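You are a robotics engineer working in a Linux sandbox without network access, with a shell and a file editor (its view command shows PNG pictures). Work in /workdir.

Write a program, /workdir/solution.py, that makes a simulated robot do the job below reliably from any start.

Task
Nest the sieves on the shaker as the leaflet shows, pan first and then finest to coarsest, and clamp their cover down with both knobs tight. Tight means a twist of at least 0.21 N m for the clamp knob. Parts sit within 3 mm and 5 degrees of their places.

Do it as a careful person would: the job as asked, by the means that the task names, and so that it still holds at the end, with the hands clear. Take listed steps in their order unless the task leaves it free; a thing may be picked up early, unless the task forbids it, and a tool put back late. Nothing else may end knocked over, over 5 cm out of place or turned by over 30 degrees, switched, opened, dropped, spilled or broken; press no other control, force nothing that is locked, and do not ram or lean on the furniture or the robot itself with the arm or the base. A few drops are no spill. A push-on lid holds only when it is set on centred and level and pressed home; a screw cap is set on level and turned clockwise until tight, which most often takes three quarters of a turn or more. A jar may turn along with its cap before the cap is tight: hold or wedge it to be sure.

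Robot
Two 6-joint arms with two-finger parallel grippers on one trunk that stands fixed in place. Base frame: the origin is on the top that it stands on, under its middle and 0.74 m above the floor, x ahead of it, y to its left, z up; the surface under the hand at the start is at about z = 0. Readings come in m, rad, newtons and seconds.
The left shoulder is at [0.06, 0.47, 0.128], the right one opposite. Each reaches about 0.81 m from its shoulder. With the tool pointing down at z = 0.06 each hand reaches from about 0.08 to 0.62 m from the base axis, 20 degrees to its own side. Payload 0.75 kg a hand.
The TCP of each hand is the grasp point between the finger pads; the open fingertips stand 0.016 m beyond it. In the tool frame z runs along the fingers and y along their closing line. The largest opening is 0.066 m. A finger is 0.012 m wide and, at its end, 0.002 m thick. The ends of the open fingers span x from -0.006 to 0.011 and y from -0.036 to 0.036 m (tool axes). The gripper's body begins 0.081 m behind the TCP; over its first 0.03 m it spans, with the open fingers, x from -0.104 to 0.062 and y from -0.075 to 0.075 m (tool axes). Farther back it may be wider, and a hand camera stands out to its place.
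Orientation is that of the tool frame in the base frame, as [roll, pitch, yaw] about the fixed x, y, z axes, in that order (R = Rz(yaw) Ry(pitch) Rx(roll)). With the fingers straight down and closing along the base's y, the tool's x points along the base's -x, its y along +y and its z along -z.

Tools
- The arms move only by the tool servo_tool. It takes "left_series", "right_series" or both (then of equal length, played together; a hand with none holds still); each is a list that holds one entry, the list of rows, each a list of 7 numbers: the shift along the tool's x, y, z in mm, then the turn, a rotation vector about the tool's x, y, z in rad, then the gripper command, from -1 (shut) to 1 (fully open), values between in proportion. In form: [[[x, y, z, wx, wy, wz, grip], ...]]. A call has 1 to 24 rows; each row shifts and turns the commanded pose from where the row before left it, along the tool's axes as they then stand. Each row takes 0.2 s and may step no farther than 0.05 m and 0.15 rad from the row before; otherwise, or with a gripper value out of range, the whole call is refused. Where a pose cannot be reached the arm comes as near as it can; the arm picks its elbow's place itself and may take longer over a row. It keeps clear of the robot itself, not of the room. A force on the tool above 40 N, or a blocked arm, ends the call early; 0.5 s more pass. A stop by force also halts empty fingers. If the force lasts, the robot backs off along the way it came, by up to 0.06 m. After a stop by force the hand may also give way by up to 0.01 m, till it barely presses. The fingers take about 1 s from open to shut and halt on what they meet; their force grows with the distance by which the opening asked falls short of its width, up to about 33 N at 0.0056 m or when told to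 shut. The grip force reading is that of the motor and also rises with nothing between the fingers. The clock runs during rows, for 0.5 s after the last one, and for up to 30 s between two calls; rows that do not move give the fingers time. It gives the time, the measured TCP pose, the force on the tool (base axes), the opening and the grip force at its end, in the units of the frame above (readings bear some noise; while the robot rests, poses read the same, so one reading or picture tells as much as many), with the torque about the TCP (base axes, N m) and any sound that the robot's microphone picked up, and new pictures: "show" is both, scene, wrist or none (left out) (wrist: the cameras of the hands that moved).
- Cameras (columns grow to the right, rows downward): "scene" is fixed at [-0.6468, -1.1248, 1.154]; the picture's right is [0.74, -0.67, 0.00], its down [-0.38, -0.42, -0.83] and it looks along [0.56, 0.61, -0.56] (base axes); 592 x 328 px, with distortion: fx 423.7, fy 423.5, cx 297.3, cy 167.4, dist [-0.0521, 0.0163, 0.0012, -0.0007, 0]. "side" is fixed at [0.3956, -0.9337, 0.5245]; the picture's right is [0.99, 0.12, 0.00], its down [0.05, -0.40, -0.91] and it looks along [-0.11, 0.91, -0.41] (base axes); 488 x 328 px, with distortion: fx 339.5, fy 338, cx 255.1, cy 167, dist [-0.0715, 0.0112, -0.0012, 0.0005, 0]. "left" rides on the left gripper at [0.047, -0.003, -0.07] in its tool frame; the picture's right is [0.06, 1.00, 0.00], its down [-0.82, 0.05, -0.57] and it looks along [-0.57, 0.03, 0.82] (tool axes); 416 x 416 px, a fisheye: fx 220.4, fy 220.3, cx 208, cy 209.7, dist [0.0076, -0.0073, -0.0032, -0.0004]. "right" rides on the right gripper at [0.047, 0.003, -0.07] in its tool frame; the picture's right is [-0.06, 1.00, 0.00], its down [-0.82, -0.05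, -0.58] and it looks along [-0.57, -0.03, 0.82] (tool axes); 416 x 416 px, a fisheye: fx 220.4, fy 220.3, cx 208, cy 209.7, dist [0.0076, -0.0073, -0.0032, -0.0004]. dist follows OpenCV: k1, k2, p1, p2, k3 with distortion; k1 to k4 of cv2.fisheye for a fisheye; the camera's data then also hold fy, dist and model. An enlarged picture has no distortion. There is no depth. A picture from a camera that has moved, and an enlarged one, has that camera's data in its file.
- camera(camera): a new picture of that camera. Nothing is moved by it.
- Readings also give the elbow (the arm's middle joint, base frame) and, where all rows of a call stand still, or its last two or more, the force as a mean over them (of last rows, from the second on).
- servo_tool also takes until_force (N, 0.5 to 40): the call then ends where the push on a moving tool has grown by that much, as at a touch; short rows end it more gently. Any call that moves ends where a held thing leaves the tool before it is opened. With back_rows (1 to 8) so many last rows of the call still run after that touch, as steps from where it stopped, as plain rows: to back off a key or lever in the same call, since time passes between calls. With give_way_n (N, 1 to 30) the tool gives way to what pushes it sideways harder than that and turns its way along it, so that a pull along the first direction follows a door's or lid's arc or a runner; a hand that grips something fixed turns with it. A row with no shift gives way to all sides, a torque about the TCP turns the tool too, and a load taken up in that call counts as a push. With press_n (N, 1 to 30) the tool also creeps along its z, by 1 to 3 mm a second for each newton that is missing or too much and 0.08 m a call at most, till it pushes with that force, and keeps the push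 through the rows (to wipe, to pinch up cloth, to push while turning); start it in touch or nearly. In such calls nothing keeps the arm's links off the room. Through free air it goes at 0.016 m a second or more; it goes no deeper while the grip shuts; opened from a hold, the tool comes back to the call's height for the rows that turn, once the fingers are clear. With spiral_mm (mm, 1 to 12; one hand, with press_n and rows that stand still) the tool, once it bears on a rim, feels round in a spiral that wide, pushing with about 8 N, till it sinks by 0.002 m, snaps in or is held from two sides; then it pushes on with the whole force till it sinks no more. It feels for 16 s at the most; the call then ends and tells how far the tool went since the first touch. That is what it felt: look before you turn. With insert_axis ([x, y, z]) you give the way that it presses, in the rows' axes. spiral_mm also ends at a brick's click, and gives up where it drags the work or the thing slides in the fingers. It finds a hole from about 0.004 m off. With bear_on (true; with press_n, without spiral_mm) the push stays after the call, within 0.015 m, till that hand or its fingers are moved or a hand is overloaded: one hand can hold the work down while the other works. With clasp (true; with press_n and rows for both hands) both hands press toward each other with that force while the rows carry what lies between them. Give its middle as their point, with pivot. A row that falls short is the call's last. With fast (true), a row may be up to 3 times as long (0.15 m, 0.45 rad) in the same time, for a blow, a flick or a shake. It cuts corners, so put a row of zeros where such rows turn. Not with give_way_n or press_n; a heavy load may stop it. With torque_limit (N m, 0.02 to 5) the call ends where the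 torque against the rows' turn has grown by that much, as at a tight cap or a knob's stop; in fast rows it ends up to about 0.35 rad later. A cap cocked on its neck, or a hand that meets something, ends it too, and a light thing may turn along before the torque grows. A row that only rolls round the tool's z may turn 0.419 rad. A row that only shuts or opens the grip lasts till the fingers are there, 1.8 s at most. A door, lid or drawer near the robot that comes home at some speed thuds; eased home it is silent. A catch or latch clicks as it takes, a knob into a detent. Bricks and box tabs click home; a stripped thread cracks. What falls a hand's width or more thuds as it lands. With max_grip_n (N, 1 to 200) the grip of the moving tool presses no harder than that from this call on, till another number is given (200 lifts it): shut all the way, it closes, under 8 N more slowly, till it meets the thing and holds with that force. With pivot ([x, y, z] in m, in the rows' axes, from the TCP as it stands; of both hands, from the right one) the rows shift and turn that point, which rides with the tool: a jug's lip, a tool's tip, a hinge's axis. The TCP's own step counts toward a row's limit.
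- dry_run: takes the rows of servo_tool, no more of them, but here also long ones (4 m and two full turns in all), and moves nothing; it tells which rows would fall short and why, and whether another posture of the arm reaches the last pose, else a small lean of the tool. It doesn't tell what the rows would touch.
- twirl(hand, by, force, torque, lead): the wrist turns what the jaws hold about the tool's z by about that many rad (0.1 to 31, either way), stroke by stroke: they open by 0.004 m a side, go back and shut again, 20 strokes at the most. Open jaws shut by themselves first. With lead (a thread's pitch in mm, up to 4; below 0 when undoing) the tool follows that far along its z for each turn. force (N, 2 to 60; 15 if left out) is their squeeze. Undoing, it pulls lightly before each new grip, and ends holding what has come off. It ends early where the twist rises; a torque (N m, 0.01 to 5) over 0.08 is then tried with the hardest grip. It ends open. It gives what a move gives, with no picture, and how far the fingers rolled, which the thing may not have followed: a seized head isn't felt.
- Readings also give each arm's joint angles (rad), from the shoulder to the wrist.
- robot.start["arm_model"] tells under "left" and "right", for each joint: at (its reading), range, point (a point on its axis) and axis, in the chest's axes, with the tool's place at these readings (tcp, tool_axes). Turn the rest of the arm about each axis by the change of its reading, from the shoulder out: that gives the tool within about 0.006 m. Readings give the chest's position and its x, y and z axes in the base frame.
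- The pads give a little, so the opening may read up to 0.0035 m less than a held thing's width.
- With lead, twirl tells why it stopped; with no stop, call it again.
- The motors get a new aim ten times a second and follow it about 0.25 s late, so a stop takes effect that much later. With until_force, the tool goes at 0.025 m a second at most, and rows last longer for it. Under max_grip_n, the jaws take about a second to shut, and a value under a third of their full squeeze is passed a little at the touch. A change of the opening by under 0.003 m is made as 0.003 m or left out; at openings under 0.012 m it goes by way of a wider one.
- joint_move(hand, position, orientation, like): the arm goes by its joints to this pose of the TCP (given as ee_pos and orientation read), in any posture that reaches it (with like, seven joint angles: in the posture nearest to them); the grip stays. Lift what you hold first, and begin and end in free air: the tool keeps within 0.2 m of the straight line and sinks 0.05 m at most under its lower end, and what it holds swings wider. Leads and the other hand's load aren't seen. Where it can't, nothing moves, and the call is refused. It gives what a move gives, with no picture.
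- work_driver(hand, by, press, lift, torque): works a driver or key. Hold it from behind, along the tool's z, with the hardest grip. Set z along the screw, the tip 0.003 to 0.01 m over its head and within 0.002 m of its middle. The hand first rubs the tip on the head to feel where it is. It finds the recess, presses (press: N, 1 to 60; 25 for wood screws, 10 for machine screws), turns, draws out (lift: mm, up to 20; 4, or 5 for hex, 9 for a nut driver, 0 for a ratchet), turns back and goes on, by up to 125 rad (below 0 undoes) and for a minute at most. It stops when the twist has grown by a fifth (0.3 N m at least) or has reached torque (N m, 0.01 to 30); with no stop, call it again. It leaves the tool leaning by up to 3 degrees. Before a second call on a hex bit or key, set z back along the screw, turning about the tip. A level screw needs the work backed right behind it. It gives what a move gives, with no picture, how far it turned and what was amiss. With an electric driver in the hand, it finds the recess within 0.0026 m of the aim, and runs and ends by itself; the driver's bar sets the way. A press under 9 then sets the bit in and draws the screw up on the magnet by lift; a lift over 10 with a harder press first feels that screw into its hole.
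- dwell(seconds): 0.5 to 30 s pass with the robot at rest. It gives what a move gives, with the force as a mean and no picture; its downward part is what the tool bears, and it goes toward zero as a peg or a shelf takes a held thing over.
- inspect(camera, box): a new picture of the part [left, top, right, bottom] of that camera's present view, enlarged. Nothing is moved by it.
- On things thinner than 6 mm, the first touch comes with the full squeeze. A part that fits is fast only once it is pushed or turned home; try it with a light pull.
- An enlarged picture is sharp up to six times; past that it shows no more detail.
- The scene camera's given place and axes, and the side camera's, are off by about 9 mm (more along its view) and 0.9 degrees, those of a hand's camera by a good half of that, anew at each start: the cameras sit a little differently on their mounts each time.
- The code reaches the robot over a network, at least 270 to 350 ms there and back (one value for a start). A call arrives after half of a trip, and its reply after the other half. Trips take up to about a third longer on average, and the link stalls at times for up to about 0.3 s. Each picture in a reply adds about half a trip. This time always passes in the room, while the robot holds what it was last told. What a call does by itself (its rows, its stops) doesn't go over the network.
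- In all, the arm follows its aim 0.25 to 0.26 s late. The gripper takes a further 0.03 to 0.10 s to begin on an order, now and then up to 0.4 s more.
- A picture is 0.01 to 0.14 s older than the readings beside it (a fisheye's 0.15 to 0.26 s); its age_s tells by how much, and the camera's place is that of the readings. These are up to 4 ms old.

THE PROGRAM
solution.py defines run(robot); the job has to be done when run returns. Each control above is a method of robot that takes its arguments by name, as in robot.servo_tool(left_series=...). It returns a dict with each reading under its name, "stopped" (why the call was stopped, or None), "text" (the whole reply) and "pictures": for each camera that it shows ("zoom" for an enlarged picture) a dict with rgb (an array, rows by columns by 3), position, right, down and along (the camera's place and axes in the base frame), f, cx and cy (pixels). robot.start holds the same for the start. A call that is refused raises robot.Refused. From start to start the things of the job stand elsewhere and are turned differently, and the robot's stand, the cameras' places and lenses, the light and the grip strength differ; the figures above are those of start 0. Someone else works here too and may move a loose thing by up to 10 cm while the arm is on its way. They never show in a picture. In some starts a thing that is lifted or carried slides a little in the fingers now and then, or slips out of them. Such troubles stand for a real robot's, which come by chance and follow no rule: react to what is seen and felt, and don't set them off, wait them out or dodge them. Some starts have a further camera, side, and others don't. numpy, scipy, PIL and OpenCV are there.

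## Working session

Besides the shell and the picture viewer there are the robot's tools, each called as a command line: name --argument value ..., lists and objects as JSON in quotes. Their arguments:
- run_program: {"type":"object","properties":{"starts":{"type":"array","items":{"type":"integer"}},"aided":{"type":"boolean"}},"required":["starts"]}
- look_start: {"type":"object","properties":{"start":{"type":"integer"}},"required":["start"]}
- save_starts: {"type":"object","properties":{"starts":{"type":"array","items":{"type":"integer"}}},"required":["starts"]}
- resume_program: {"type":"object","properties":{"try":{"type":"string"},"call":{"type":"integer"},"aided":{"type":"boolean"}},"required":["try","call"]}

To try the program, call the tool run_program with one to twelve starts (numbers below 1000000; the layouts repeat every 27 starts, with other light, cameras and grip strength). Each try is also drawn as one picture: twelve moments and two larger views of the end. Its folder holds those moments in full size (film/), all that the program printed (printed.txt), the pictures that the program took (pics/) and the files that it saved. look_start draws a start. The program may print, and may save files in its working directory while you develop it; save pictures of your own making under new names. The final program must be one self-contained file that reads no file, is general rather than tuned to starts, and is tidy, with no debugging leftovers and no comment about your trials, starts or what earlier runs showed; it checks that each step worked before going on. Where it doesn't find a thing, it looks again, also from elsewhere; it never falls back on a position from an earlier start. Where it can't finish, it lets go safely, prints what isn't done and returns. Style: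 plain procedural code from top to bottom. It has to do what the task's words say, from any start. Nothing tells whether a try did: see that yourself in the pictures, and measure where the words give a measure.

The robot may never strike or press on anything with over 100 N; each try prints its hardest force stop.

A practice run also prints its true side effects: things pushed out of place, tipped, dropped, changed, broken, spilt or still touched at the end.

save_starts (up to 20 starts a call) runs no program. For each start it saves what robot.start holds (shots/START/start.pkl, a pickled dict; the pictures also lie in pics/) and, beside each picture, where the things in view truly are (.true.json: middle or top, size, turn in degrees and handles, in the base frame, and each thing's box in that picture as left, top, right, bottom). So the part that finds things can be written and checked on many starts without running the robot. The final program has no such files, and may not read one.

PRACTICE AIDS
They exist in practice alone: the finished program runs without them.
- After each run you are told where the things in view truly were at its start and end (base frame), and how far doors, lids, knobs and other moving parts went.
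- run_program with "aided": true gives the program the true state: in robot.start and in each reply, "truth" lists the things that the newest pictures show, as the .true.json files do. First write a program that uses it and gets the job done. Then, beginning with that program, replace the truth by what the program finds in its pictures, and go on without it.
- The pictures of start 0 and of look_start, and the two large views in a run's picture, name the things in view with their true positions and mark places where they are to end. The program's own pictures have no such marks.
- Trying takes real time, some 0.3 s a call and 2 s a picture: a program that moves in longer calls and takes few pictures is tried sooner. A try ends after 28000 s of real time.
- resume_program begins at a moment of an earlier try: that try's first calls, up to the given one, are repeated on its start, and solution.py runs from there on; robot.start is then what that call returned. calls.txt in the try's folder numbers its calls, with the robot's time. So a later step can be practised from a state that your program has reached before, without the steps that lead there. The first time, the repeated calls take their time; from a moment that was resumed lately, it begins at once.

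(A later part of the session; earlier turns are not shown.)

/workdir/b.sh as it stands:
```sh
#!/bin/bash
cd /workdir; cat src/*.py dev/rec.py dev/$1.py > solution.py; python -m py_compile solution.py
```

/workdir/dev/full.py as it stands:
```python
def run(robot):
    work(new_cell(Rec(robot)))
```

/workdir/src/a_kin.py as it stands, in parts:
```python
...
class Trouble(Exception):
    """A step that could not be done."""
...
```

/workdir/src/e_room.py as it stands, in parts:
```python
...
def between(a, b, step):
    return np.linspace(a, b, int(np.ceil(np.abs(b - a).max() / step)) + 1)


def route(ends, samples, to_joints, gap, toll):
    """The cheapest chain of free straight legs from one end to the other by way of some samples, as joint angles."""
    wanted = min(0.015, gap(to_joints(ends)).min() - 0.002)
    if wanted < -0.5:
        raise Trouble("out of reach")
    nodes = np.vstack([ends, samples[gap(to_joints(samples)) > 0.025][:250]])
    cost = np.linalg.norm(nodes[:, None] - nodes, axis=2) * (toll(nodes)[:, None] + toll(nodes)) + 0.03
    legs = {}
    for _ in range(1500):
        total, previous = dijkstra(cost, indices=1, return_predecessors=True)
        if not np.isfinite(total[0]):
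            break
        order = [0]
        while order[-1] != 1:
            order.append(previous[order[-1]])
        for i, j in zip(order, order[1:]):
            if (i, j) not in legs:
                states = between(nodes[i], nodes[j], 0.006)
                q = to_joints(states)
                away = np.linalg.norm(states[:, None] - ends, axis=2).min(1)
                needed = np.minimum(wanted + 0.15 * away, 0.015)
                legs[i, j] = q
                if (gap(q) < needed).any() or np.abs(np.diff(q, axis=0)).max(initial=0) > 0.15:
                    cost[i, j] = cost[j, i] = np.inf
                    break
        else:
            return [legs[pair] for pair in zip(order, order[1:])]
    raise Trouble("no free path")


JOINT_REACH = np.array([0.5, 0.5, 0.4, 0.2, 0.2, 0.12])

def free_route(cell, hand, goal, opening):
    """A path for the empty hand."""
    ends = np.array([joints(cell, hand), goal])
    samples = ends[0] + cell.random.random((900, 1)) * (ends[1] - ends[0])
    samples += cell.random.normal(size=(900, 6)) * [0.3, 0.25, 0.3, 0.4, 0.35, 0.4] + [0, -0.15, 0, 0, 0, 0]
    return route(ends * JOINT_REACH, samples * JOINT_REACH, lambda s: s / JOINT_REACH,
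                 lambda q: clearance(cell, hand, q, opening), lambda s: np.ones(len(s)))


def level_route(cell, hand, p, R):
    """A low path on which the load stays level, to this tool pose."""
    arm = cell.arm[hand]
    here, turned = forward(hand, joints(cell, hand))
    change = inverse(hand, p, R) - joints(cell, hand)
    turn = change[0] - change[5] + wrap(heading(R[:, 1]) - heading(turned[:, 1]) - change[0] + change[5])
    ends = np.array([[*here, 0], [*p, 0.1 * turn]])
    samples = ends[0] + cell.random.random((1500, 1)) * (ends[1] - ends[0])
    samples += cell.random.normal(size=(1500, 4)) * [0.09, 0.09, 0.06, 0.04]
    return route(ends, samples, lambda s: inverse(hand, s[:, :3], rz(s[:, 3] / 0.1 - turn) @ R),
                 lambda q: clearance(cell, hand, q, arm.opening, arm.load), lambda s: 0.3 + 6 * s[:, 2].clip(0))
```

```bash
cd /workdir && python - <<'E'
def sub(f,a,b,n=1):
    s=open(f).read();assert s.count(a)>=1,(f,a);open(f,'w').write(s.replace(a,b) if n==0 else s.replace(a,b,n))
def cut(f,a,b,new):
    s=open(f).read();i=s.index(a);j=s.index(b,i) if b else len(s);open(f,'w').write(s[:i]+new+s[j:])
f='src/e_room.py'
cut(f,'def route(','JOINT_REACH','''def route(cell, ends, samples, to_joints, gap, toll):
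    """The cheapest chain of free straight legs from one end to the other by way of some samples, as joint angles."""
    at_ends = gap(to_joints(ends)) - 0.002
    if at_ends.min() < -0.5:
        raise Trouble("out of reach")

    def spare(states):
        """The gap beyond the one that is needed, which is smaller near a cramped end."""
        away = np.linalg.norm(states[:, None] - ends, axis=2)
        return gap(to_joints(states)) - (at_ends + 0.15 * (away - 0.02).clip(0)).min(1).clip(None, 0.015)

    nodes = [ends, samples[spare(samples) > 0.01][:250]]
    for end in ends[at_ends < 0.015]:
        near = end + cell.random.normal(size=(400, len(end))) * cell.random.uniform(0.015, 0.06, (400, 1))
        nodes.append(near[spare(near) > 0.004][:40])
    nodes = np.vstack(nodes)
    cost = np.linalg.norm(nodes[:, None] - nodes, axis=2) * (toll(nodes)[:, None] + toll(nodes)) + 0.03
    legs = {}
    for _ in range(1500):
        total, previous = dijkstra(cost, indices=1, return_predecessors=True)
        if not np.isfinite(total[0]):
            break
        order = [0]
        while order[-1] != 1:
            order.append(previous[order[-1]])
        pairs = list(zip(order, order[1:]))
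        for i, j in sorted(set(pairs) - set(legs), key=min):
            states = between(nodes[i], nodes[j], 0.006)
            legs[i, j] = to_joints(states)
            if (spare(states) < 0).any() or np.abs(np.diff(legs[i, j], axis=0)).max(initial=0) > 0.15:
                cost[i, j] = cost[j, i] = np.inf
                break
        else:
            return [legs[pair] for pair in pairs]
    raise Trouble("no free path")


''')
sub(f,'return route(ends * JOINT_REACH','return route(cell, ends * JOINT_REACH')
sub(f,'return route(ends, samples','return route(cell, ends, samples')
E
export OMP_NUM_THREADS=1 OPENBLAS_NUM_THREADS=1; (python dev/kin.py 2 3 | cut -c1-400 > /tmp/k1.txt &); python dev/kin.py 4 5 | cut -c1-400; cat /tmp/k1.txt; ./b.sh full
```

```text
The nest is clamped and both knobs are tight.
4 cpu 91 rows 2467 stops ['pan right', 'orange right'] tilts [35, 40, 40, 40, 35, 25, 25, 35, 25, 25, 15, 40, 25] 
     knob 2 left merit 0.0009 tilt 35.0 stop None call 0 
     TROUBLE the knob 2 cannot be set there as it is held call 5 
     TROUBLE the knob 2 cannot be set there as it is held call 6 
     TROUBLE the knob 2 cannot be set there as it is held call 7 {'bar': array([0.22, 0.13]), 'blue': array([0.23, 0.47]), 'green': array([ 0.34, -0.14]), 'yellow': array([0.43, 0.38]), 'orange': array([ 0.33, -0.32]), 'red': array([0.24, 0.3 ]), 'shaker': array([0.43, 0.09]), 'cover': array([0.39, 0.56]), 'pan': array([ 0.5 , -0.26]), 'knob 1': array([ 0.49, -0.14]), 'knob 2': array([0.58, 0.05])
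The nest is clamped and both knobs are tight.
2 cpu 18 rows 2348 stops ['orange right'] tilts [40, 40, 35, 25, 25, 40, 25, 30, 35, 30, 35] 
     bar right merit 0.0009 tilt 35.0 stop None call 106 
```

run_program --starts '[2,3,4,8,9,12,13,15,17,19,24,26]' --aided true

```text
start 2: the program ran to its end; ended at 1341 s after 583 calls; force stops 0; side effects: none; picture: runs/029_start2/film.png
truly, at the start (base frame, m): catch pan middle [0.424, -0.344, 0.015], turned 169.0 degrees; nesting sieve middle [0.215, 0.396, 0.015], turned -128.0 degrees; nesting sieve middle [0.243, -0.128, 0.015], turned -161.0 degrees; nesting sieve middle [0.422, 0.236, 0.015], turned 123.0 degrees; nesting sieve middle [0.133, -0.297, 0.015], turned 86.0 degrees; nesting sieve middle [0.162, 0.179, 0.015], turned 43.0 degrees; nest cover middle [0.412, 0.459, 0.015], turned -115.0 degrees; clamp bar middle [0.587, -0.004, 0.006], turned -101.0 degrees; clamp knob middle [0.166, -0.007, 0.011], turned -115.0 degrees; clamp knob middle [0.556, -0.169, 0.011], turned -59.0 degrees; leaflet middle [0.654, 0.342, 0.133], turned -84.0 degrees
truly, at the end (base frame, m): catch pan middle [0.435, 0.039, 0.082], turned -137.0 degrees; nesting sieve middle [0.435, 0.039, 0.104], turned 130.0 degrees; nesting sieve middle [0.436, 0.04, 0.126], turned 131.0 degrees; nesting sieve middle [0.435, 0.04, 0.148], turned 165.0 degrees; nesting sieve middle [0.436, 0.039, 0.17], turned 112.0 degrees; nesting sieve middle [0.436, 0.039, 0.192], turned 104.0 degrees; nest cover middle [0.436, 0.04, 0.216], turned 160.0 degrees; clamp bar middle [0.434, 0.04, 0.217], turned -90.0 degrees; clamp knob middle [0.435, 0.12, 0.233], turned 111.0 degrees; clamp knob middle [0.435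, -0.04, 0.233], turned -35.0 degrees; leaflet middle [0.654, 0.342, 0.133], turned -84.0 degrees
The nest is clamped and both knobs are tight.

start 3: the program ran to its end; ended at 1460 s after 702 calls; force stops 0; side effects: none; picture: runs/029_start3/film.png
truly, at the start (base frame, m): catch pan middle [0.515, -0.152, 0.015], turned 122.0 degrees; nesting sieve middle [0.233, 0.548, 0.015], turned 47.0 degrees; nesting sieve middle [0.271, -0.132, 0.015], turned 60.0 degrees; nesting sieve middle [0.378, 0.278, 0.015], turned 23.0 degrees; nesting sieve middle [0.299, -0.393, 0.015], turned -6.0 degrees; nesting sieve middle [0.203, 0.226, 0.015], turned -89.0 degrees; nest cover middle [0.426, 0.416, 0.015], turned 93.0 degrees; clamp bar middle [0.184, 0.082, 0.006], turned 144.0 degrees; clamp knob middle [0.406, -0.163, 0.011], turned -38.0 degrees; clamp knob middle [0.137, -0.149, 0.011], turned -132.0 degrees
truly, at the end (base frame, m): catch pan middle [0.435, 0.09, 0.082], turned 56.0 degrees; nesting sieve middle [0.435, 0.09, 0.104], turned -84.0 degrees; nesting sieve middle [0.435, 0.09, 0.126], turned 155.0 degrees; nesting sieve middle [0.435, 0.09, 0.148], turned 62.0 degrees; nesting sieve middle [0.434, 0.09, 0.17], turned 83.0 degrees; nesting sieve middle [0.432, 0.09, 0.192], turned -29.0 degrees; nest cover middle [0.431, 0.09, 0.216], turned 40.0 degrees; clamp bar middle [0.434, 0.09, 0.216], turned -90.0 degrees; clamp knob middle [0.435, 0.01, 0.233], turned -52.0 degrees; clamp knob middle [0.435, 0.17, 0.233], turned -24.0 degrees; leaflet middle [0.654, 0.447, 0.133], turned -92.0 degrees
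The nest is clamped and both knobs are tight.

start 4: the program ran to its end; ended at 367 s after 168 calls; force stops 0; side effects: nest knob1 is still touched; picture: runs/029_start4/film.png
truly, at the start (base frame, m): catch pan middle [0.502, -0.262, 0.015], turned 149.0 degrees; nesting sieve middle [0.233, 0.471, 0.015], turned 98.0 degrees; nesting sieve middle [0.338, -0.14, 0.015], turned 102.0 degrees; nesting sieve middle [0.437, 0.38, 0.015], turned -117.0 degrees; nesting sieve middle [0.329, -0.318, 0.015], turned -120.0 degrees; nesting sieve middle [0.246, 0.297, 0.015], turned -84.0 degrees; nest cover middle [0.396, 0.554, 0.015], turned -120.0 degrees; clamp bar middle [0.224, 0.131, 0.006], turned -22.0 degrees; clamp knob middle [0.493, -0.147, 0.011], turned 24.0 degrees; clamp knob middle [0.582, 0.05, 0.011], turned -33.0 degrees
truly, at the end (base frame, m): catch pan middle [0.502, -0.262, 0.015], turned 149.0 degrees; nesting sieve middle [0.233, 0.471, 0.015], turned 98.0 degrees; nesting sieve middle [0.338, -0.14, 0.015], turned 102.0 degrees; nesting sieve middle [0.437, 0.38, 0.015], turned -117.0 degrees; nesting sieve middle [0.329, -0.318, 0.015], turned -120.0 degrees; nesting sieve middle [0.246, 0.297, 0.015], turned -84.0 degrees; nest cover middle [0.396, 0.554, 0.015], turned -120.0 degrees; clamp bar middle [0.224, 0.131, 0.006], turned -22.0 degrees; clamp knob middle [0.493, -0.147, 0.011], turned 24.0 degrees; clamp knob middle [0.6, 0.063, 0.153], turned -28.0 degrees; leaflet middle [0.671, 0.362, 0.133], turned -91.0 degrees
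Not done: get the knobs within reach, nest the pan, nest the blue, nest the green, nest the yellow, nest the orange, nest the red, nest the cover, lay the bar, put on knob 1, put on knob 2, run down knob 1, run down knob 2, tighten the knobs (the knob 2 cannot be set there as it is held).
Not done: take the hands clear (the knob 2 cannot be set there as it is held).

start 8: the program ran to its end; ended at 1348 s after 589 calls; force stops 0; side effects: none; picture: runs/029_start8/film.png
truly, at the start (base frame, m): catch pan middle [0.516, -0.326, 0.015], turned 31.0 degrees; nesting sieve middle [0.24, 0.449, 0.015], turned -68.0 degrees; nesting sieve middle [0.224, -0.162, 0.015], turned 86.0 degrees; nesting sieve middle [0.382, 0.23, 0.015], turned -75.0 degrees; nesting sieve middle [0.246, -0.356, 0.015], turned -173.0 degrees; nesting sieve middle [0.207, 0.195, 0.015], turned 94.0 degrees; nest cover middle [0.461, 0.423, 0.015], turned 122.0 degrees; clamp bar middle [0.169, 0.002, 0.006], turned -49.0 degrees; clamp knob middle [0.317, 0.082, 0.011], turned 68.0 degrees; clamp knob middle [0.651, -0.09, 0.011], turned 30.0 degrees; leaflet middle [0.668, 0.367, 0.133], turned -93.0 degrees
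truly, at the end (base frame, m): catch pan middle [0.435, -0.01, 0.082], turned 80.0 degrees; nesting sieve middle [0.435, -0.011, 0.104], turned -166.0 degrees; nesting sieve middle [0.435, -0.011, 0.126], turned -4.0 degrees; nesting sieve middle [0.435, -0.01, 0.148], turned -40.0 degrees; nesting sieve middle [0.434, -0.011, 0.17], turned -84.0 degrees; nesting sieve middle [0.435, -0.011, 0.192], turned 153.0 degrees; nest cover middle [0.434, -0.011, 0.216], turned 28.0 degrees; clamp bar middle [0.435, -0.01, 0.216], turned -90.0 degrees; clamp knob middle [0.435, 0.07, 0.233], turned -164.0 degrees; clamp knob middle [0.435, -0.09, 0.233], turned 38.0 degrees; leaflet middle [0.668, 0.367, 0.133], turned -93.0 degrees
The nest is clamped and both knobs are tight.

start 9: the program ran to its end; ended at 1322 s after 577 calls; force stops 0; side effects: none; picture: runs/029_start9/film.png
truly, at the start (base frame, m): catch pan middle [0.582, -0.299, 0.015], turned 162.0 degrees; nesting sieve middle [0.232, 0.464, 0.015], turned 145.0 degrees; nesting sieve middle [0.282, -0.218, 0.015], turned 16.0 degrees; nesting sieve middle [0.405, 0.289, 0.015], turned 72.0 degrees; nesting sieve middle [0.297, -0.393, 0.015], turned 177.0 degrees; nesting sieve middle [0.239, 0.29, 0.015], turned 168.0 degrees; nest cover middle [0.474, 0.469, 0.015], turned 98.0 degrees; clamp bar middle [0.164, -0.009, 0.006], turned -108.0 degrees; clamp knob middle [0.302, 0.044, 0.011], turned -4.0 degrees; clamp knob middle [0.327, -0.06, 0.011], turned 27.0 degrees
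truly, at the end (base frame, m): catch pan middle [0.436, 0.09, 0.082], turned -151.0 degrees; nesting sieve middle [0.435, 0.091, 0.104], turned 8.0 degrees; nesting sieve middle [0.435, 0.091, 0.126], turned 135.0 degrees; nesting sieve middle [0.435, 0.09, 0.148], turned 109.0 degrees; nesting sieve middle [0.435, 0.09, 0.17], turned -49.0 degrees; nesting sieve middle [0.435, 0.09, 0.191], turned 86.0 degrees; nest cover middle [0.436, 0.09, 0.216], turned 76.0 degrees; clamp bar middle [0.434, 0.089, 0.216], turned -90.0 degrees; clamp knob middle [0.435, 0.17, 0.233], turned -154.0 degrees; clamp knob middle [0.435, 0.01, 0.233], turned -85.0 degrees; leaflet middle [0.656, 0.374, 0.133], turned -88.0 degrees
The nest is clamped and both knobs are tight.

start 12: the program ran to its end; ended at 1441 s after 676 calls; force stops 0; side effects: none; picture: runs/029_start12/film.png
truly, at the start (base frame, m): catch pan middle [0.582, -0.23, 0.015], turned 23.0 degrees; nesting sieve middle [0.194, 0.355, 0.015], turned -104.0 degrees; nesting sieve middle [0.148, -0.168, 0.015], turned 143.0 degrees; nesting sieve middle [0.411, 0.233, 0.015], turned 168.0 degrees; nesting sieve middle [0.244, -0.385, 0.015], turned -30.0 degrees; nesting sieve middle [0.201, 0.213, 0.015], turned 6.0 degrees; nest cover middle [0.37, 0.443, 0.015], turned -67.0 degrees; clamp bar middle [0.119, 0.025, 0.006], turned 110.0 degrees; clamp knob middle [0.333, -0.121, 0.011], turned -165.0 degrees; clamp knob middle [0.571, -0.091, 0.011], turned -48.0 degrees
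truly, at the end (base frame, m): catch pan middle [0.384, 0.04, 0.082], turned 95.0 degrees; nesting sieve middle [0.384, 0.041, 0.104], turned 76.0 degrees; nesting sieve middle [0.384, 0.04, 0.126], turned 33.0 degrees; nesting sieve middle [0.383, 0.04, 0.148], turned -148.0 degrees; nesting sieve middle [0.383, 0.039, 0.17], turned 96.0 degrees; nesting sieve middle [0.383, 0.04, 0.191], turned 56.0 degrees; nest cover middle [0.383, 0.041, 0.216], turned -137.0 degrees; clamp bar middle [0.384, 0.041, 0.216], turned 90.0 degrees; clamp knob middle [0.385, -0.04, 0.233], turned 151.0 degrees; clamp knob middle [0.385, 0.12, 0.232], turned 86.0 degrees; leaflet middle [0.599, 0.381, 0.133], turned -89.0 degrees
The nest is clamped and both knobs are tight.

start 13: the program ran to its end; ended at 1451 s after 635 calls; force stops 0; side effects: none; picture: runs/029_start13/film.png
truly, at the start (base frame, m): catch pan middle [0.455, -0.241, 0.015], turned 34.0 degrees; nesting sieve middle [0.204, 0.359, 0.015], turned -69.0 degrees; nesting sieve middle [0.002, -0.158, 0.015], turned -97.0 degrees; nesting sieve middle [0.29, 0.152, 0.015], turned 3.0 degrees; nesting sieve middle [0.334, -0.431, 0.015], turned 41.0 degrees; nesting sieve middle [0.07, 0.176, 0.015], turned -81.0 degrees; nest cover middle [0.372, 0.349, 0.015], turned 143.0 degrees; clamp bar middle [0.215, -0.262, 0.006], turned -95.0 degrees; clamp knob middle [0.078, 0.083, 0.011], turned -167.0 degrees; clamp knob middle [0.453, 0.033, 0.011], turned -88.0 degrees; leaflet middle [0.561, 0.339, 0.133], turned -89.0 degrees
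truly, at the end (base frame, m): catch pan middle [0.335, -0.06, 0.082], turned 126.0 degrees; nesting sieve middle [0.335, -0.061, 0.104], turned 124.0 degrees; nesting sieve middle [0.335, -0.061, 0.126], turned -94.0 degrees; nesting sieve middle [0.335, -0.061, 0.148], turned 14.0 degrees; nesting sieve middle [0.335, -0.06, 0.17], turned 104.0 degrees; nesting sieve middle [0.335, -0.061, 0.192], turned 15.0 degrees; nest cover middle [0.335, -0.061, 0.216], turned 140.0 degrees; clamp bar middle [0.334, -0.059, 0.216], turned -90.0 degrees; clamp knob middle [0.335, 0.02, 0.233], turned 20.0 degrees; clamp knob middle [0.335, -0.14, 0.233], turned 145.0 degrees; leaflet middle [0.561, 0.339, 0.133], turned -89.0 degrees
The nest is clamped and both knobs are tight.

start 15: the program ran to its end; ended at 1209 s after 669 calls; force stops 0; side effects: none; picture: runs/029_start15/film.png
truly, at the start (base frame, m): catch pan middle [0.461, -0.278, 0.015], turned -118.0 degrees; nesting sieve middle [0.153, 0.309, 0.015], turned 12.0 degrees; nesting sieve middle [0.122, 0.023, 0.015], turned 80.0 degrees; nesting sieve middle [0.407, 0.211, 0.015], turned -175.0 degrees; nesting sieve middle [0.16, -0.305, 0.015], turned 108.0 degrees; nesting sieve middle [0.149, 0.177, 0.015], turned -4.0 degrees; nest cover middle [0.375, 0.388, 0.015], turned -146.0 degrees; clamp bar middle [0.248, 0.042, 0.006], turned -95.0 degrees; clamp knob middle [0.326, -0.175, 0.011], turned -76.0 degrees; clamp knob middle [0.418, -0.165, 0.011], turned -60.0 degrees; leaflet middle [0.616, 0.312, 0.133], turned -92.0 degrees
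truly, at the end (base frame, m): catch pan middle [0.385, -0.011, 0.082], turned -30.0 degrees; nesting sieve middle [0.385, -0.011, 0.104], turned -154.0 degrees; nesting sieve middle [0.386, -0.011, 0.126], turned -139.0 degrees; nesting sieve middle [0.387, -0.011, 0.148], turned -139.0 degrees; nesting sieve middle [0.388, -0.01, 0.17], turned -86.0 degrees; nesting sieve middle [0.388, -0.01, 0.192], turned 57.0 degrees; nest cover middle [0.389, -0.009, 0.217], turned 127.0 degrees; clamp bar middle [0.373, -0.008, 0.236], turned -99.0 degrees; clamp knob middle [0.326, -0.175, 0.011], turned -76.0 degrees; clamp knob middle [0.418, -0.165, 0.011], turned -60.0 degrees; leaflet middle [0.616, 0.312, 0.133], turned -92.0 degrees
Not done: lay the bar, put on knob 1, put on knob 2, run down knob 1, run down knob 2, tighten the knobs (the bar was not found).

start 17: the program ran to its end; ended at 939 s after 488 calls; force stops 7, the hardest at 46 N; side effects: nest knob0 is still touched; picture: runs/029_start17/film.png
truly, at the start (base frame, m): catch pan middle [0.617, -0.175, 0.015], turned 174.0 degrees; nesting sieve middle [0.262, 0.543, 0.015], turned 88.0 degrees; nesting sieve middle [0.318, -0.114, 0.015], turned -46.0 degrees; nesting sieve middle [0.429, 0.286, 0.015], turned -77.0 degrees; nesting sieve middle [0.104, -0.21, 0.015], turned -64.0 degrees; nesting sieve middle [0.162, 0.329, 0.015], turned 141.0 degrees; nest cover middle [0.433, 0.462, 0.015], turned -99.0 degrees; clamp bar middle [0.265, 0.081, 0.006], turned 122.0 degrees; clamp knob middle [0.436, -0.061, 0.011], turned 100.0 degrees; clamp knob middle [0.591, -0.012, 0.011], turned 54.0 degrees
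truly, at the end (base frame, m): catch pan middle [0.435, 0.09, 0.082], turned -147.0 degrees; nesting sieve middle [0.435, 0.091, 0.104], turned -40.0 degrees; nesting sieve middle [0.435, 0.091, 0.126], turned 30.0 degrees; nesting sieve middle [0.435, 0.091, 0.148], turned -27.0 degrees; nesting sieve middle [0.434, 0.092, 0.17], turned 86.0 degrees; nesting sieve middle [0.433, 0.092, 0.192], turned -22.0 degrees; nest cover middle [0.433, 0.092, 0.217], turned -145.0 degrees; clamp bar middle [0.435, 0.09, 0.222], turned 89.0 degrees; clamp knob middle [0.435, 0.01, 0.241], turned 68.0 degrees; clamp knob middle [0.591, -0.012, 0.011], turned 54.0 degrees
Not done: put on knob 1, put on knob 2, run down knob 1, run down knob 2, tighten the knobs (the left arm fell short: stopped in row 9 (left hand): the force on the tool passed its limit at 40 N (the readings are from after the stop); the commanded pose is now the measured one).
Not done: take the hands clear (the left arm fell short: stopped in row 4 (left hand): the force on the tool passed its limit at 40 N (the readings are from after the stop); the commanded pose is now the measured one).

start 19: the program ran to its end; ended at 1418 s after 638 calls; force stops 0; side effects: none; picture: runs/029_start19/film.png
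truly, at the start (base frame, m): catch pan middle [0.504, -0.268, 0.015], turned -87.0 degrees; nesting sieve middle [0.28, 0.473, 0.015], turned 24.0 degrees; nesting sieve middle [0.278, -0.132, 0.015], turned -29.0 degrees; nesting sieve middle [0.49, 0.226, 0.015], turned -86.0 degrees; nesting sieve middle [0.431, -0.405, 0.015], turned -91.0 degrees; nesting sieve middle [0.23, 0.317, 0.015], turned 165.0 degrees; nest cover middle [0.443, 0.404, 0.015], turned -80.0 degrees; clamp bar middle [0.198, 0.066, 0.006], turned 73.0 degrees; clamp knob middle [0.292, -0.01, 0.011], turned -91.0 degrees; clamp knob middle [0.297, 0.05, 0.011], turned -57.0 degrees; leaflet middle [0.669, 0.42, 0.133], turned -90.0 degrees
truly, at the end (base frame, m): catch pan middle [0.435, 0.04, 0.082], turned -35.0 degrees; nesting sieve middle [0.436, 0.04, 0.104], turned -85.0 degrees; nesting sieve middle [0.436, 0.041, 0.126], turned 70.0 degrees; nesting sieve middle [0.435, 0.041, 0.148], turned -53.0 degrees; nesting sieve middle [0.435, 0.042, 0.17], turned -18.0 degrees; nesting sieve middle [0.433, 0.042, 0.192], turned 49.0 degrees; nest cover middle [0.433, 0.042, 0.216], turned -84.0 degrees; clamp bar middle [0.435, 0.041, 0.216], turned 90.0 degrees; clamp knob middle [0.435, -0.04, 0.233], turned -129.0 degrees; clamp knob middle [0.435, 0.12, 0.233], turned 160.0 degrees; leaflet middle [0.669, 0.42, 0.133], turned -90.0 degrees
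The nest is clamped and both knobs are tight.

start 24: the program ran to its end; ended at 786 s after 409 calls; force stops 0; side effects: none; picture: runs/029_start24/film.png
truly, at the start (base frame, m): catch pan middle [0.485, -0.408, 0.015], turned 22.0 degrees; nesting sieve middle [0.286, 0.397, 0.015], turned -79.0 degrees; nesting sieve middle [0.213, -0.008, 0.015], turned -92.0 degrees; nesting sieve middle [0.434, 0.227, 0.015], turned 9.0 degrees; nesting sieve middle [0.341, -0.423, 0.015], turned -99.0 degrees; nesting sieve middle [0.264, 0.156, 0.015], turned -104.0 degrees; nest cover middle [0.479, 0.387, 0.015], turned -5.0 degrees; clamp bar middle [0.497, -0.196, 0.006], turned 166.0 degrees; clamp knob middle [0.42, -0.122, 0.011], turned 98.0 degrees; leaflet middle [0.677, 0.419, 0.133], turned -89.0 degrees
truly, at the end (base frame, m): catch pan middle [0.435, 0.04, 0.082], turned 86.0 degrees; nesting sieve middle [0.435, 0.041, 0.104], turned -148.0 degrees; nesting sieve middle [0.434, 0.041, 0.126], turned 35.0 degrees; nesting sieve middle [0.434, 0.04, 0.148], turned 43.0 degrees; nesting sieve middle [0.433, 0.04, 0.17], turned -25.0 degrees; nesting sieve middle [0.432, 0.041, 0.192], turned -82.0 degrees; nest cover middle [0.432, 0.041, 0.217], turned -8.0 degrees; clamp bar middle [0.434, 0.041, 0.217], turned 90.0 degrees; clamp knob middle [0.435, -0.04, 0.241], turned 86.0 degrees; clamp knob middle [0.535, 0.064, 0.011], turned -45.0 degrees; leaflet middle [0.677, 0.419, 0.133], turned -89.0 degrees
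Not done: put on knob 2, run down knob 1, run down knob 2, tighten the knobs (the knob 2 is out of reach).

start 26: the program ran to its end; ended at 786 s after 417 calls; force stops 0; side effects: nest knob1 is still touched; picture: runs/029_start26/film.png
truly, at the start (base frame, m): catch pan middle [0.519, -0.227, 0.015], turned 50.0 degrees; nesting sieve middle [0.26, 0.435, 0.015], turned 117.0 degrees; nesting sieve middle [0.369, -0.227, 0.015], turned -90.0 degrees; nesting sieve middle [0.454, 0.289, 0.015], turned 150.0 degrees; nesting sieve middle [0.18, -0.26, 0.015], turned -67.0 degrees; nesting sieve middle [0.272, 0.159, 0.015], turned -89.0 degrees; nest cover middle [0.445, 0.449, 0.015], turned -107.0 degrees; clamp bar middle [0.209, -0.005, 0.006], turned -62.0 degrees; clamp knob middle [0.167, -0.142, 0.011], turned -50.0 degrees; clamp knob middle [0.6, 0.017, 0.011], turned -126.0 degrees; leaflet middle [0.665, 0.4, 0.133], turned -88.0 degrees
truly, at the end (base frame, m): catch pan middle [0.436, 0.04, 0.082], turned 109.0 degrees; nesting sieve middle [0.436, 0.04, 0.104], turned 13.0 degrees; nesting sieve middle [0.436, 0.04, 0.126], turned -47.0 degrees; nesting sieve middle [0.436, 0.04, 0.148], turned 119.0 degrees; nesting sieve middle [0.435, 0.041, 0.17], turned -179.0 degrees; nesting sieve middle [0.435, 0.041, 0.192], turned -50.0 degrees; nest cover middle [0.434, 0.041, 0.217], turned 142.0 degrees; clamp bar middle [0.435, 0.041, 0.217], turned -90.0 degrees; clamp knob middle [0.435, -0.04, 0.241], turned -112.0 degrees; clamp knob middle [0.605, 0.014, 0.091], turned -127.0 degrees; leaflet middle [0.665, 0.4, 0.133], turned -88.0 degrees
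Not done: put on knob 2, run down knob 1, run down knob 2, tighten the knobs (the knob 2 cannot be set there as it is held).
Not done: take the hands clear (the knob 2 cannot be set there as it is held).
```

```bash
cd /workdir; ls; wc -l src/*.py dev/rec.py dev/full.py; cat l.sh b.sh; for s in 2 3 4 8 9 12 13 15 17 19 24 26; do echo "== $s"; grep -E "TROUBLE|SOUND" runs/029_start$s/log.txt | head -20; done
```

```text
__pycache__
b.sh
dev
l.sh
pics
runs
shots
solution.py
src
src_v1
src_v2
start0
v
   95 src/a_kin.py
   77 src/b_pic.py
  122 src/c_find.py
  225 src/d_fit.py
  154 src/e_room.py
  295 src/f_move.py
  286 src/g_carry.py
  370 src/h_job.py
   67 dev/rec.py
    2 dev/full.py
 1693 total
#!/bin/bash
cd /workdir; n=$(ls -d runs/[0-9]* | tail -1 | cut -c6-8); for d in $(ls -dv runs/${n}_*); do echo "== $d"; grep -v "${2:-^\$}" $d/log.txt | tail -${1:-60} | cut -c1-330; tail -3 $d/printed.txt; done
#!/bin/bash
cd /workdir; cat src/*.py dev/rec.py dev/$1.py > solution.py; python -m py_compile solution.py
== 2
TROUBLE the yellow is not where it was call 171
== 3
TROUBLE the right arm fell short: out of reach call 342
== 4
TROUBLE the left arm fell short: stopped in row 3 (left hand): the arm was blocked (forearm on something outside); the commanded pose is now the measured one call 86
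TROUBLE the left arm fell short: stopped in row 3 (left hand): the arm was blocked (forearm on something outside); the commanded pose is now the measured one call 95
TROUBLE the left arm fell short: stopped in row 4 (left hand): the arm was blocked (forearm on something outside); the commanded pose is now the measured one call 103
TROUBLE the left arm fell short: stopped in row 3 (left hand): the arm was blocked (forearm on something outside); the commanded pose is now the measured one call 113
TROUBLE the left arm fell short: stopped in row 3 (left hand): the arm was blocked (forearm on something outside); the commanded pose is now the measured one call 123
TROUBLE the left arm fell short: stopped in row 3 (left hand): the arm was blocked (forearm on something outside); the commanded pose is now the measured one call 132
TROUBLE the left arm fell short: stopped in row 3 (left hand): the arm was blocked; the commanded pose is now the measured one call 142
TROUBLE the knob 2 cannot be set there as it is held call 158
TROUBLE the knob 2 cannot be set there as it is held call 160
TROUBLE the knob 2 cannot be set there as it is held call 162
TROUBLE the knob 2 cannot be set there as it is held call 164
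TROUBLE the knob 2 cannot be set there as it is held call 166
TROUBLE the knob 2 cannot be set there as it is held call 168
== 8
TROUBLE the right arm fell short: out of reach call 343
== 9
== 12
== 13
== 15
TROUBLE the pan is not where it was call 83
TROUBLE the left arm fell short: stopped in row 6 (left hand): the held thing left the tool; the commanded pose is now the measured one call 237
TROUBLE the left arm fell short: out of reach call 343
TROUBLE the bar is not where it was call 351
TROUBLE the bar was not found call 403
TROUBLE the bar was not found call 456
TROUBLE the bar was not found call 509
TROUBLE the bar was not found call 562
TROUBLE the bar was not found call 615
TROUBLE the bar was not found call 668
== 17
TROUBLE the left arm fell short: stopped in row 5 (left hand): the held thing left the tool; the commanded pose is now the measured one call 151
TROUBLE the orange is not where it was call 224
TROUBLE the right arm fell short: out of reach call 379
TROUBLE the knob does not go over its rod call 445
TROUBLE the left arm fell short: stopped in row 9 (left hand): the arm was blocked; the commanded pose is now the measured one call 448
TROUBLE the left arm fell short: stopped in row 6 (left hand): the force on the tool passed its limit at 40 N (the readings are from after the stop); the commanded pose is now the measured one call 452
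TROUBLE the left arm fell short: stopped in row 9 (left hand): the force on the tool passed its limit at 45 N (the readings are from after the stop); the commanded pose is now the measured one call 456
TROUBLE the left arm fell short: stopped in row 9 (left hand): the force on the tool passed its limit at 45 N (the readings are from after the stop); the commanded pose is now the measured one call 460
TROUBLE the left arm fell short: stopped in row 9 (left hand): the arm was blocked (hand on something outside); the commanded pose is now the measured one call 464
TROUBLE the left arm fell short: stopped in row 9 (left hand): the force on the tool passed its limit at 40 N (the readings are from after the stop); the commanded pose is now the measured one call 468
TROUBLE the left arm fell short: stopped in row 9 (left hand): the arm was blocked (hand on something outside); the commanded pose is now the measured one call 472
TROUBLE the left arm fell short: stopped in row 4 (left hand): the force on the tool passed its limit at 46 N (the readings are from after the stop); the commanded pose is now the measured one call 476
TROUBLE the left arm fell short: stopped in row 9 (left hand): the arm was blocked (hand on something outside); the commanded pose is now the measured one call 480
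TROUBLE the left arm fell short: stopped in row 4 (left hand): the force on the tool passed its limit at 40 N (the readings are from after the stop); the commanded pose is now the measured one call 484
TROUBLE the left arm fell short: stopped in row 4 (left hand): the force on the tool passed its limit at 40 N (the readings are from after the stop); the commanded pose is now the measured one call 488
== 19
TROUBLE the left arm fell short: out of reach call 322
TROUBLE the left arm fell short: out of reach call 348
== 24
TROUBLE the pan is not where it was call 95
TROUBLE the knob 2 is out of reach call 392
TROUBLE the knob 2 is out of reach call 395
TROUBLE the knob 2 is out of reach call 397
TROUBLE the knob 2 is out of reach call 400
TROUBLE the knob 2 is out of reach call 402
TROUBLE the knob 2 is out of reach call 404
TROUBLE the knob 2 is out of reach call 406
TROUBLE the knob 2 is out of reach call 408
== 26
TROUBLE the right arm fell short: out of reach call 359
TROUBLE the knob 2 cannot be set there as it is held call 404
TROUBLE the knob 2 cannot be set there as it is held call 406
TROUBLE the knob 2 cannot be set there as it is held call 407
TROUBLE the knob 2 cannot be set there as it is held call 408
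TROUBLE the knob 2 cannot be set there as it is held call 409
TROUBLE the knob 2 cannot be set there as it is held call 410
TROUBLE the knob 2 cannot be set there as it is held call 411
TROUBLE the knob 2 cannot be set there as it is held call 412
TROUBLE the knob 2 cannot be set there as it is held call 413
TROUBLE the knob 2 cannot be set there as it is held call 414
TROUBLE the knob 2 cannot be set there as it is held call 415
TROUBLE the knob 2 cannot be set there as it is held call 416
TROUBLE the knob 2 cannot be set there as it is held call 417
```

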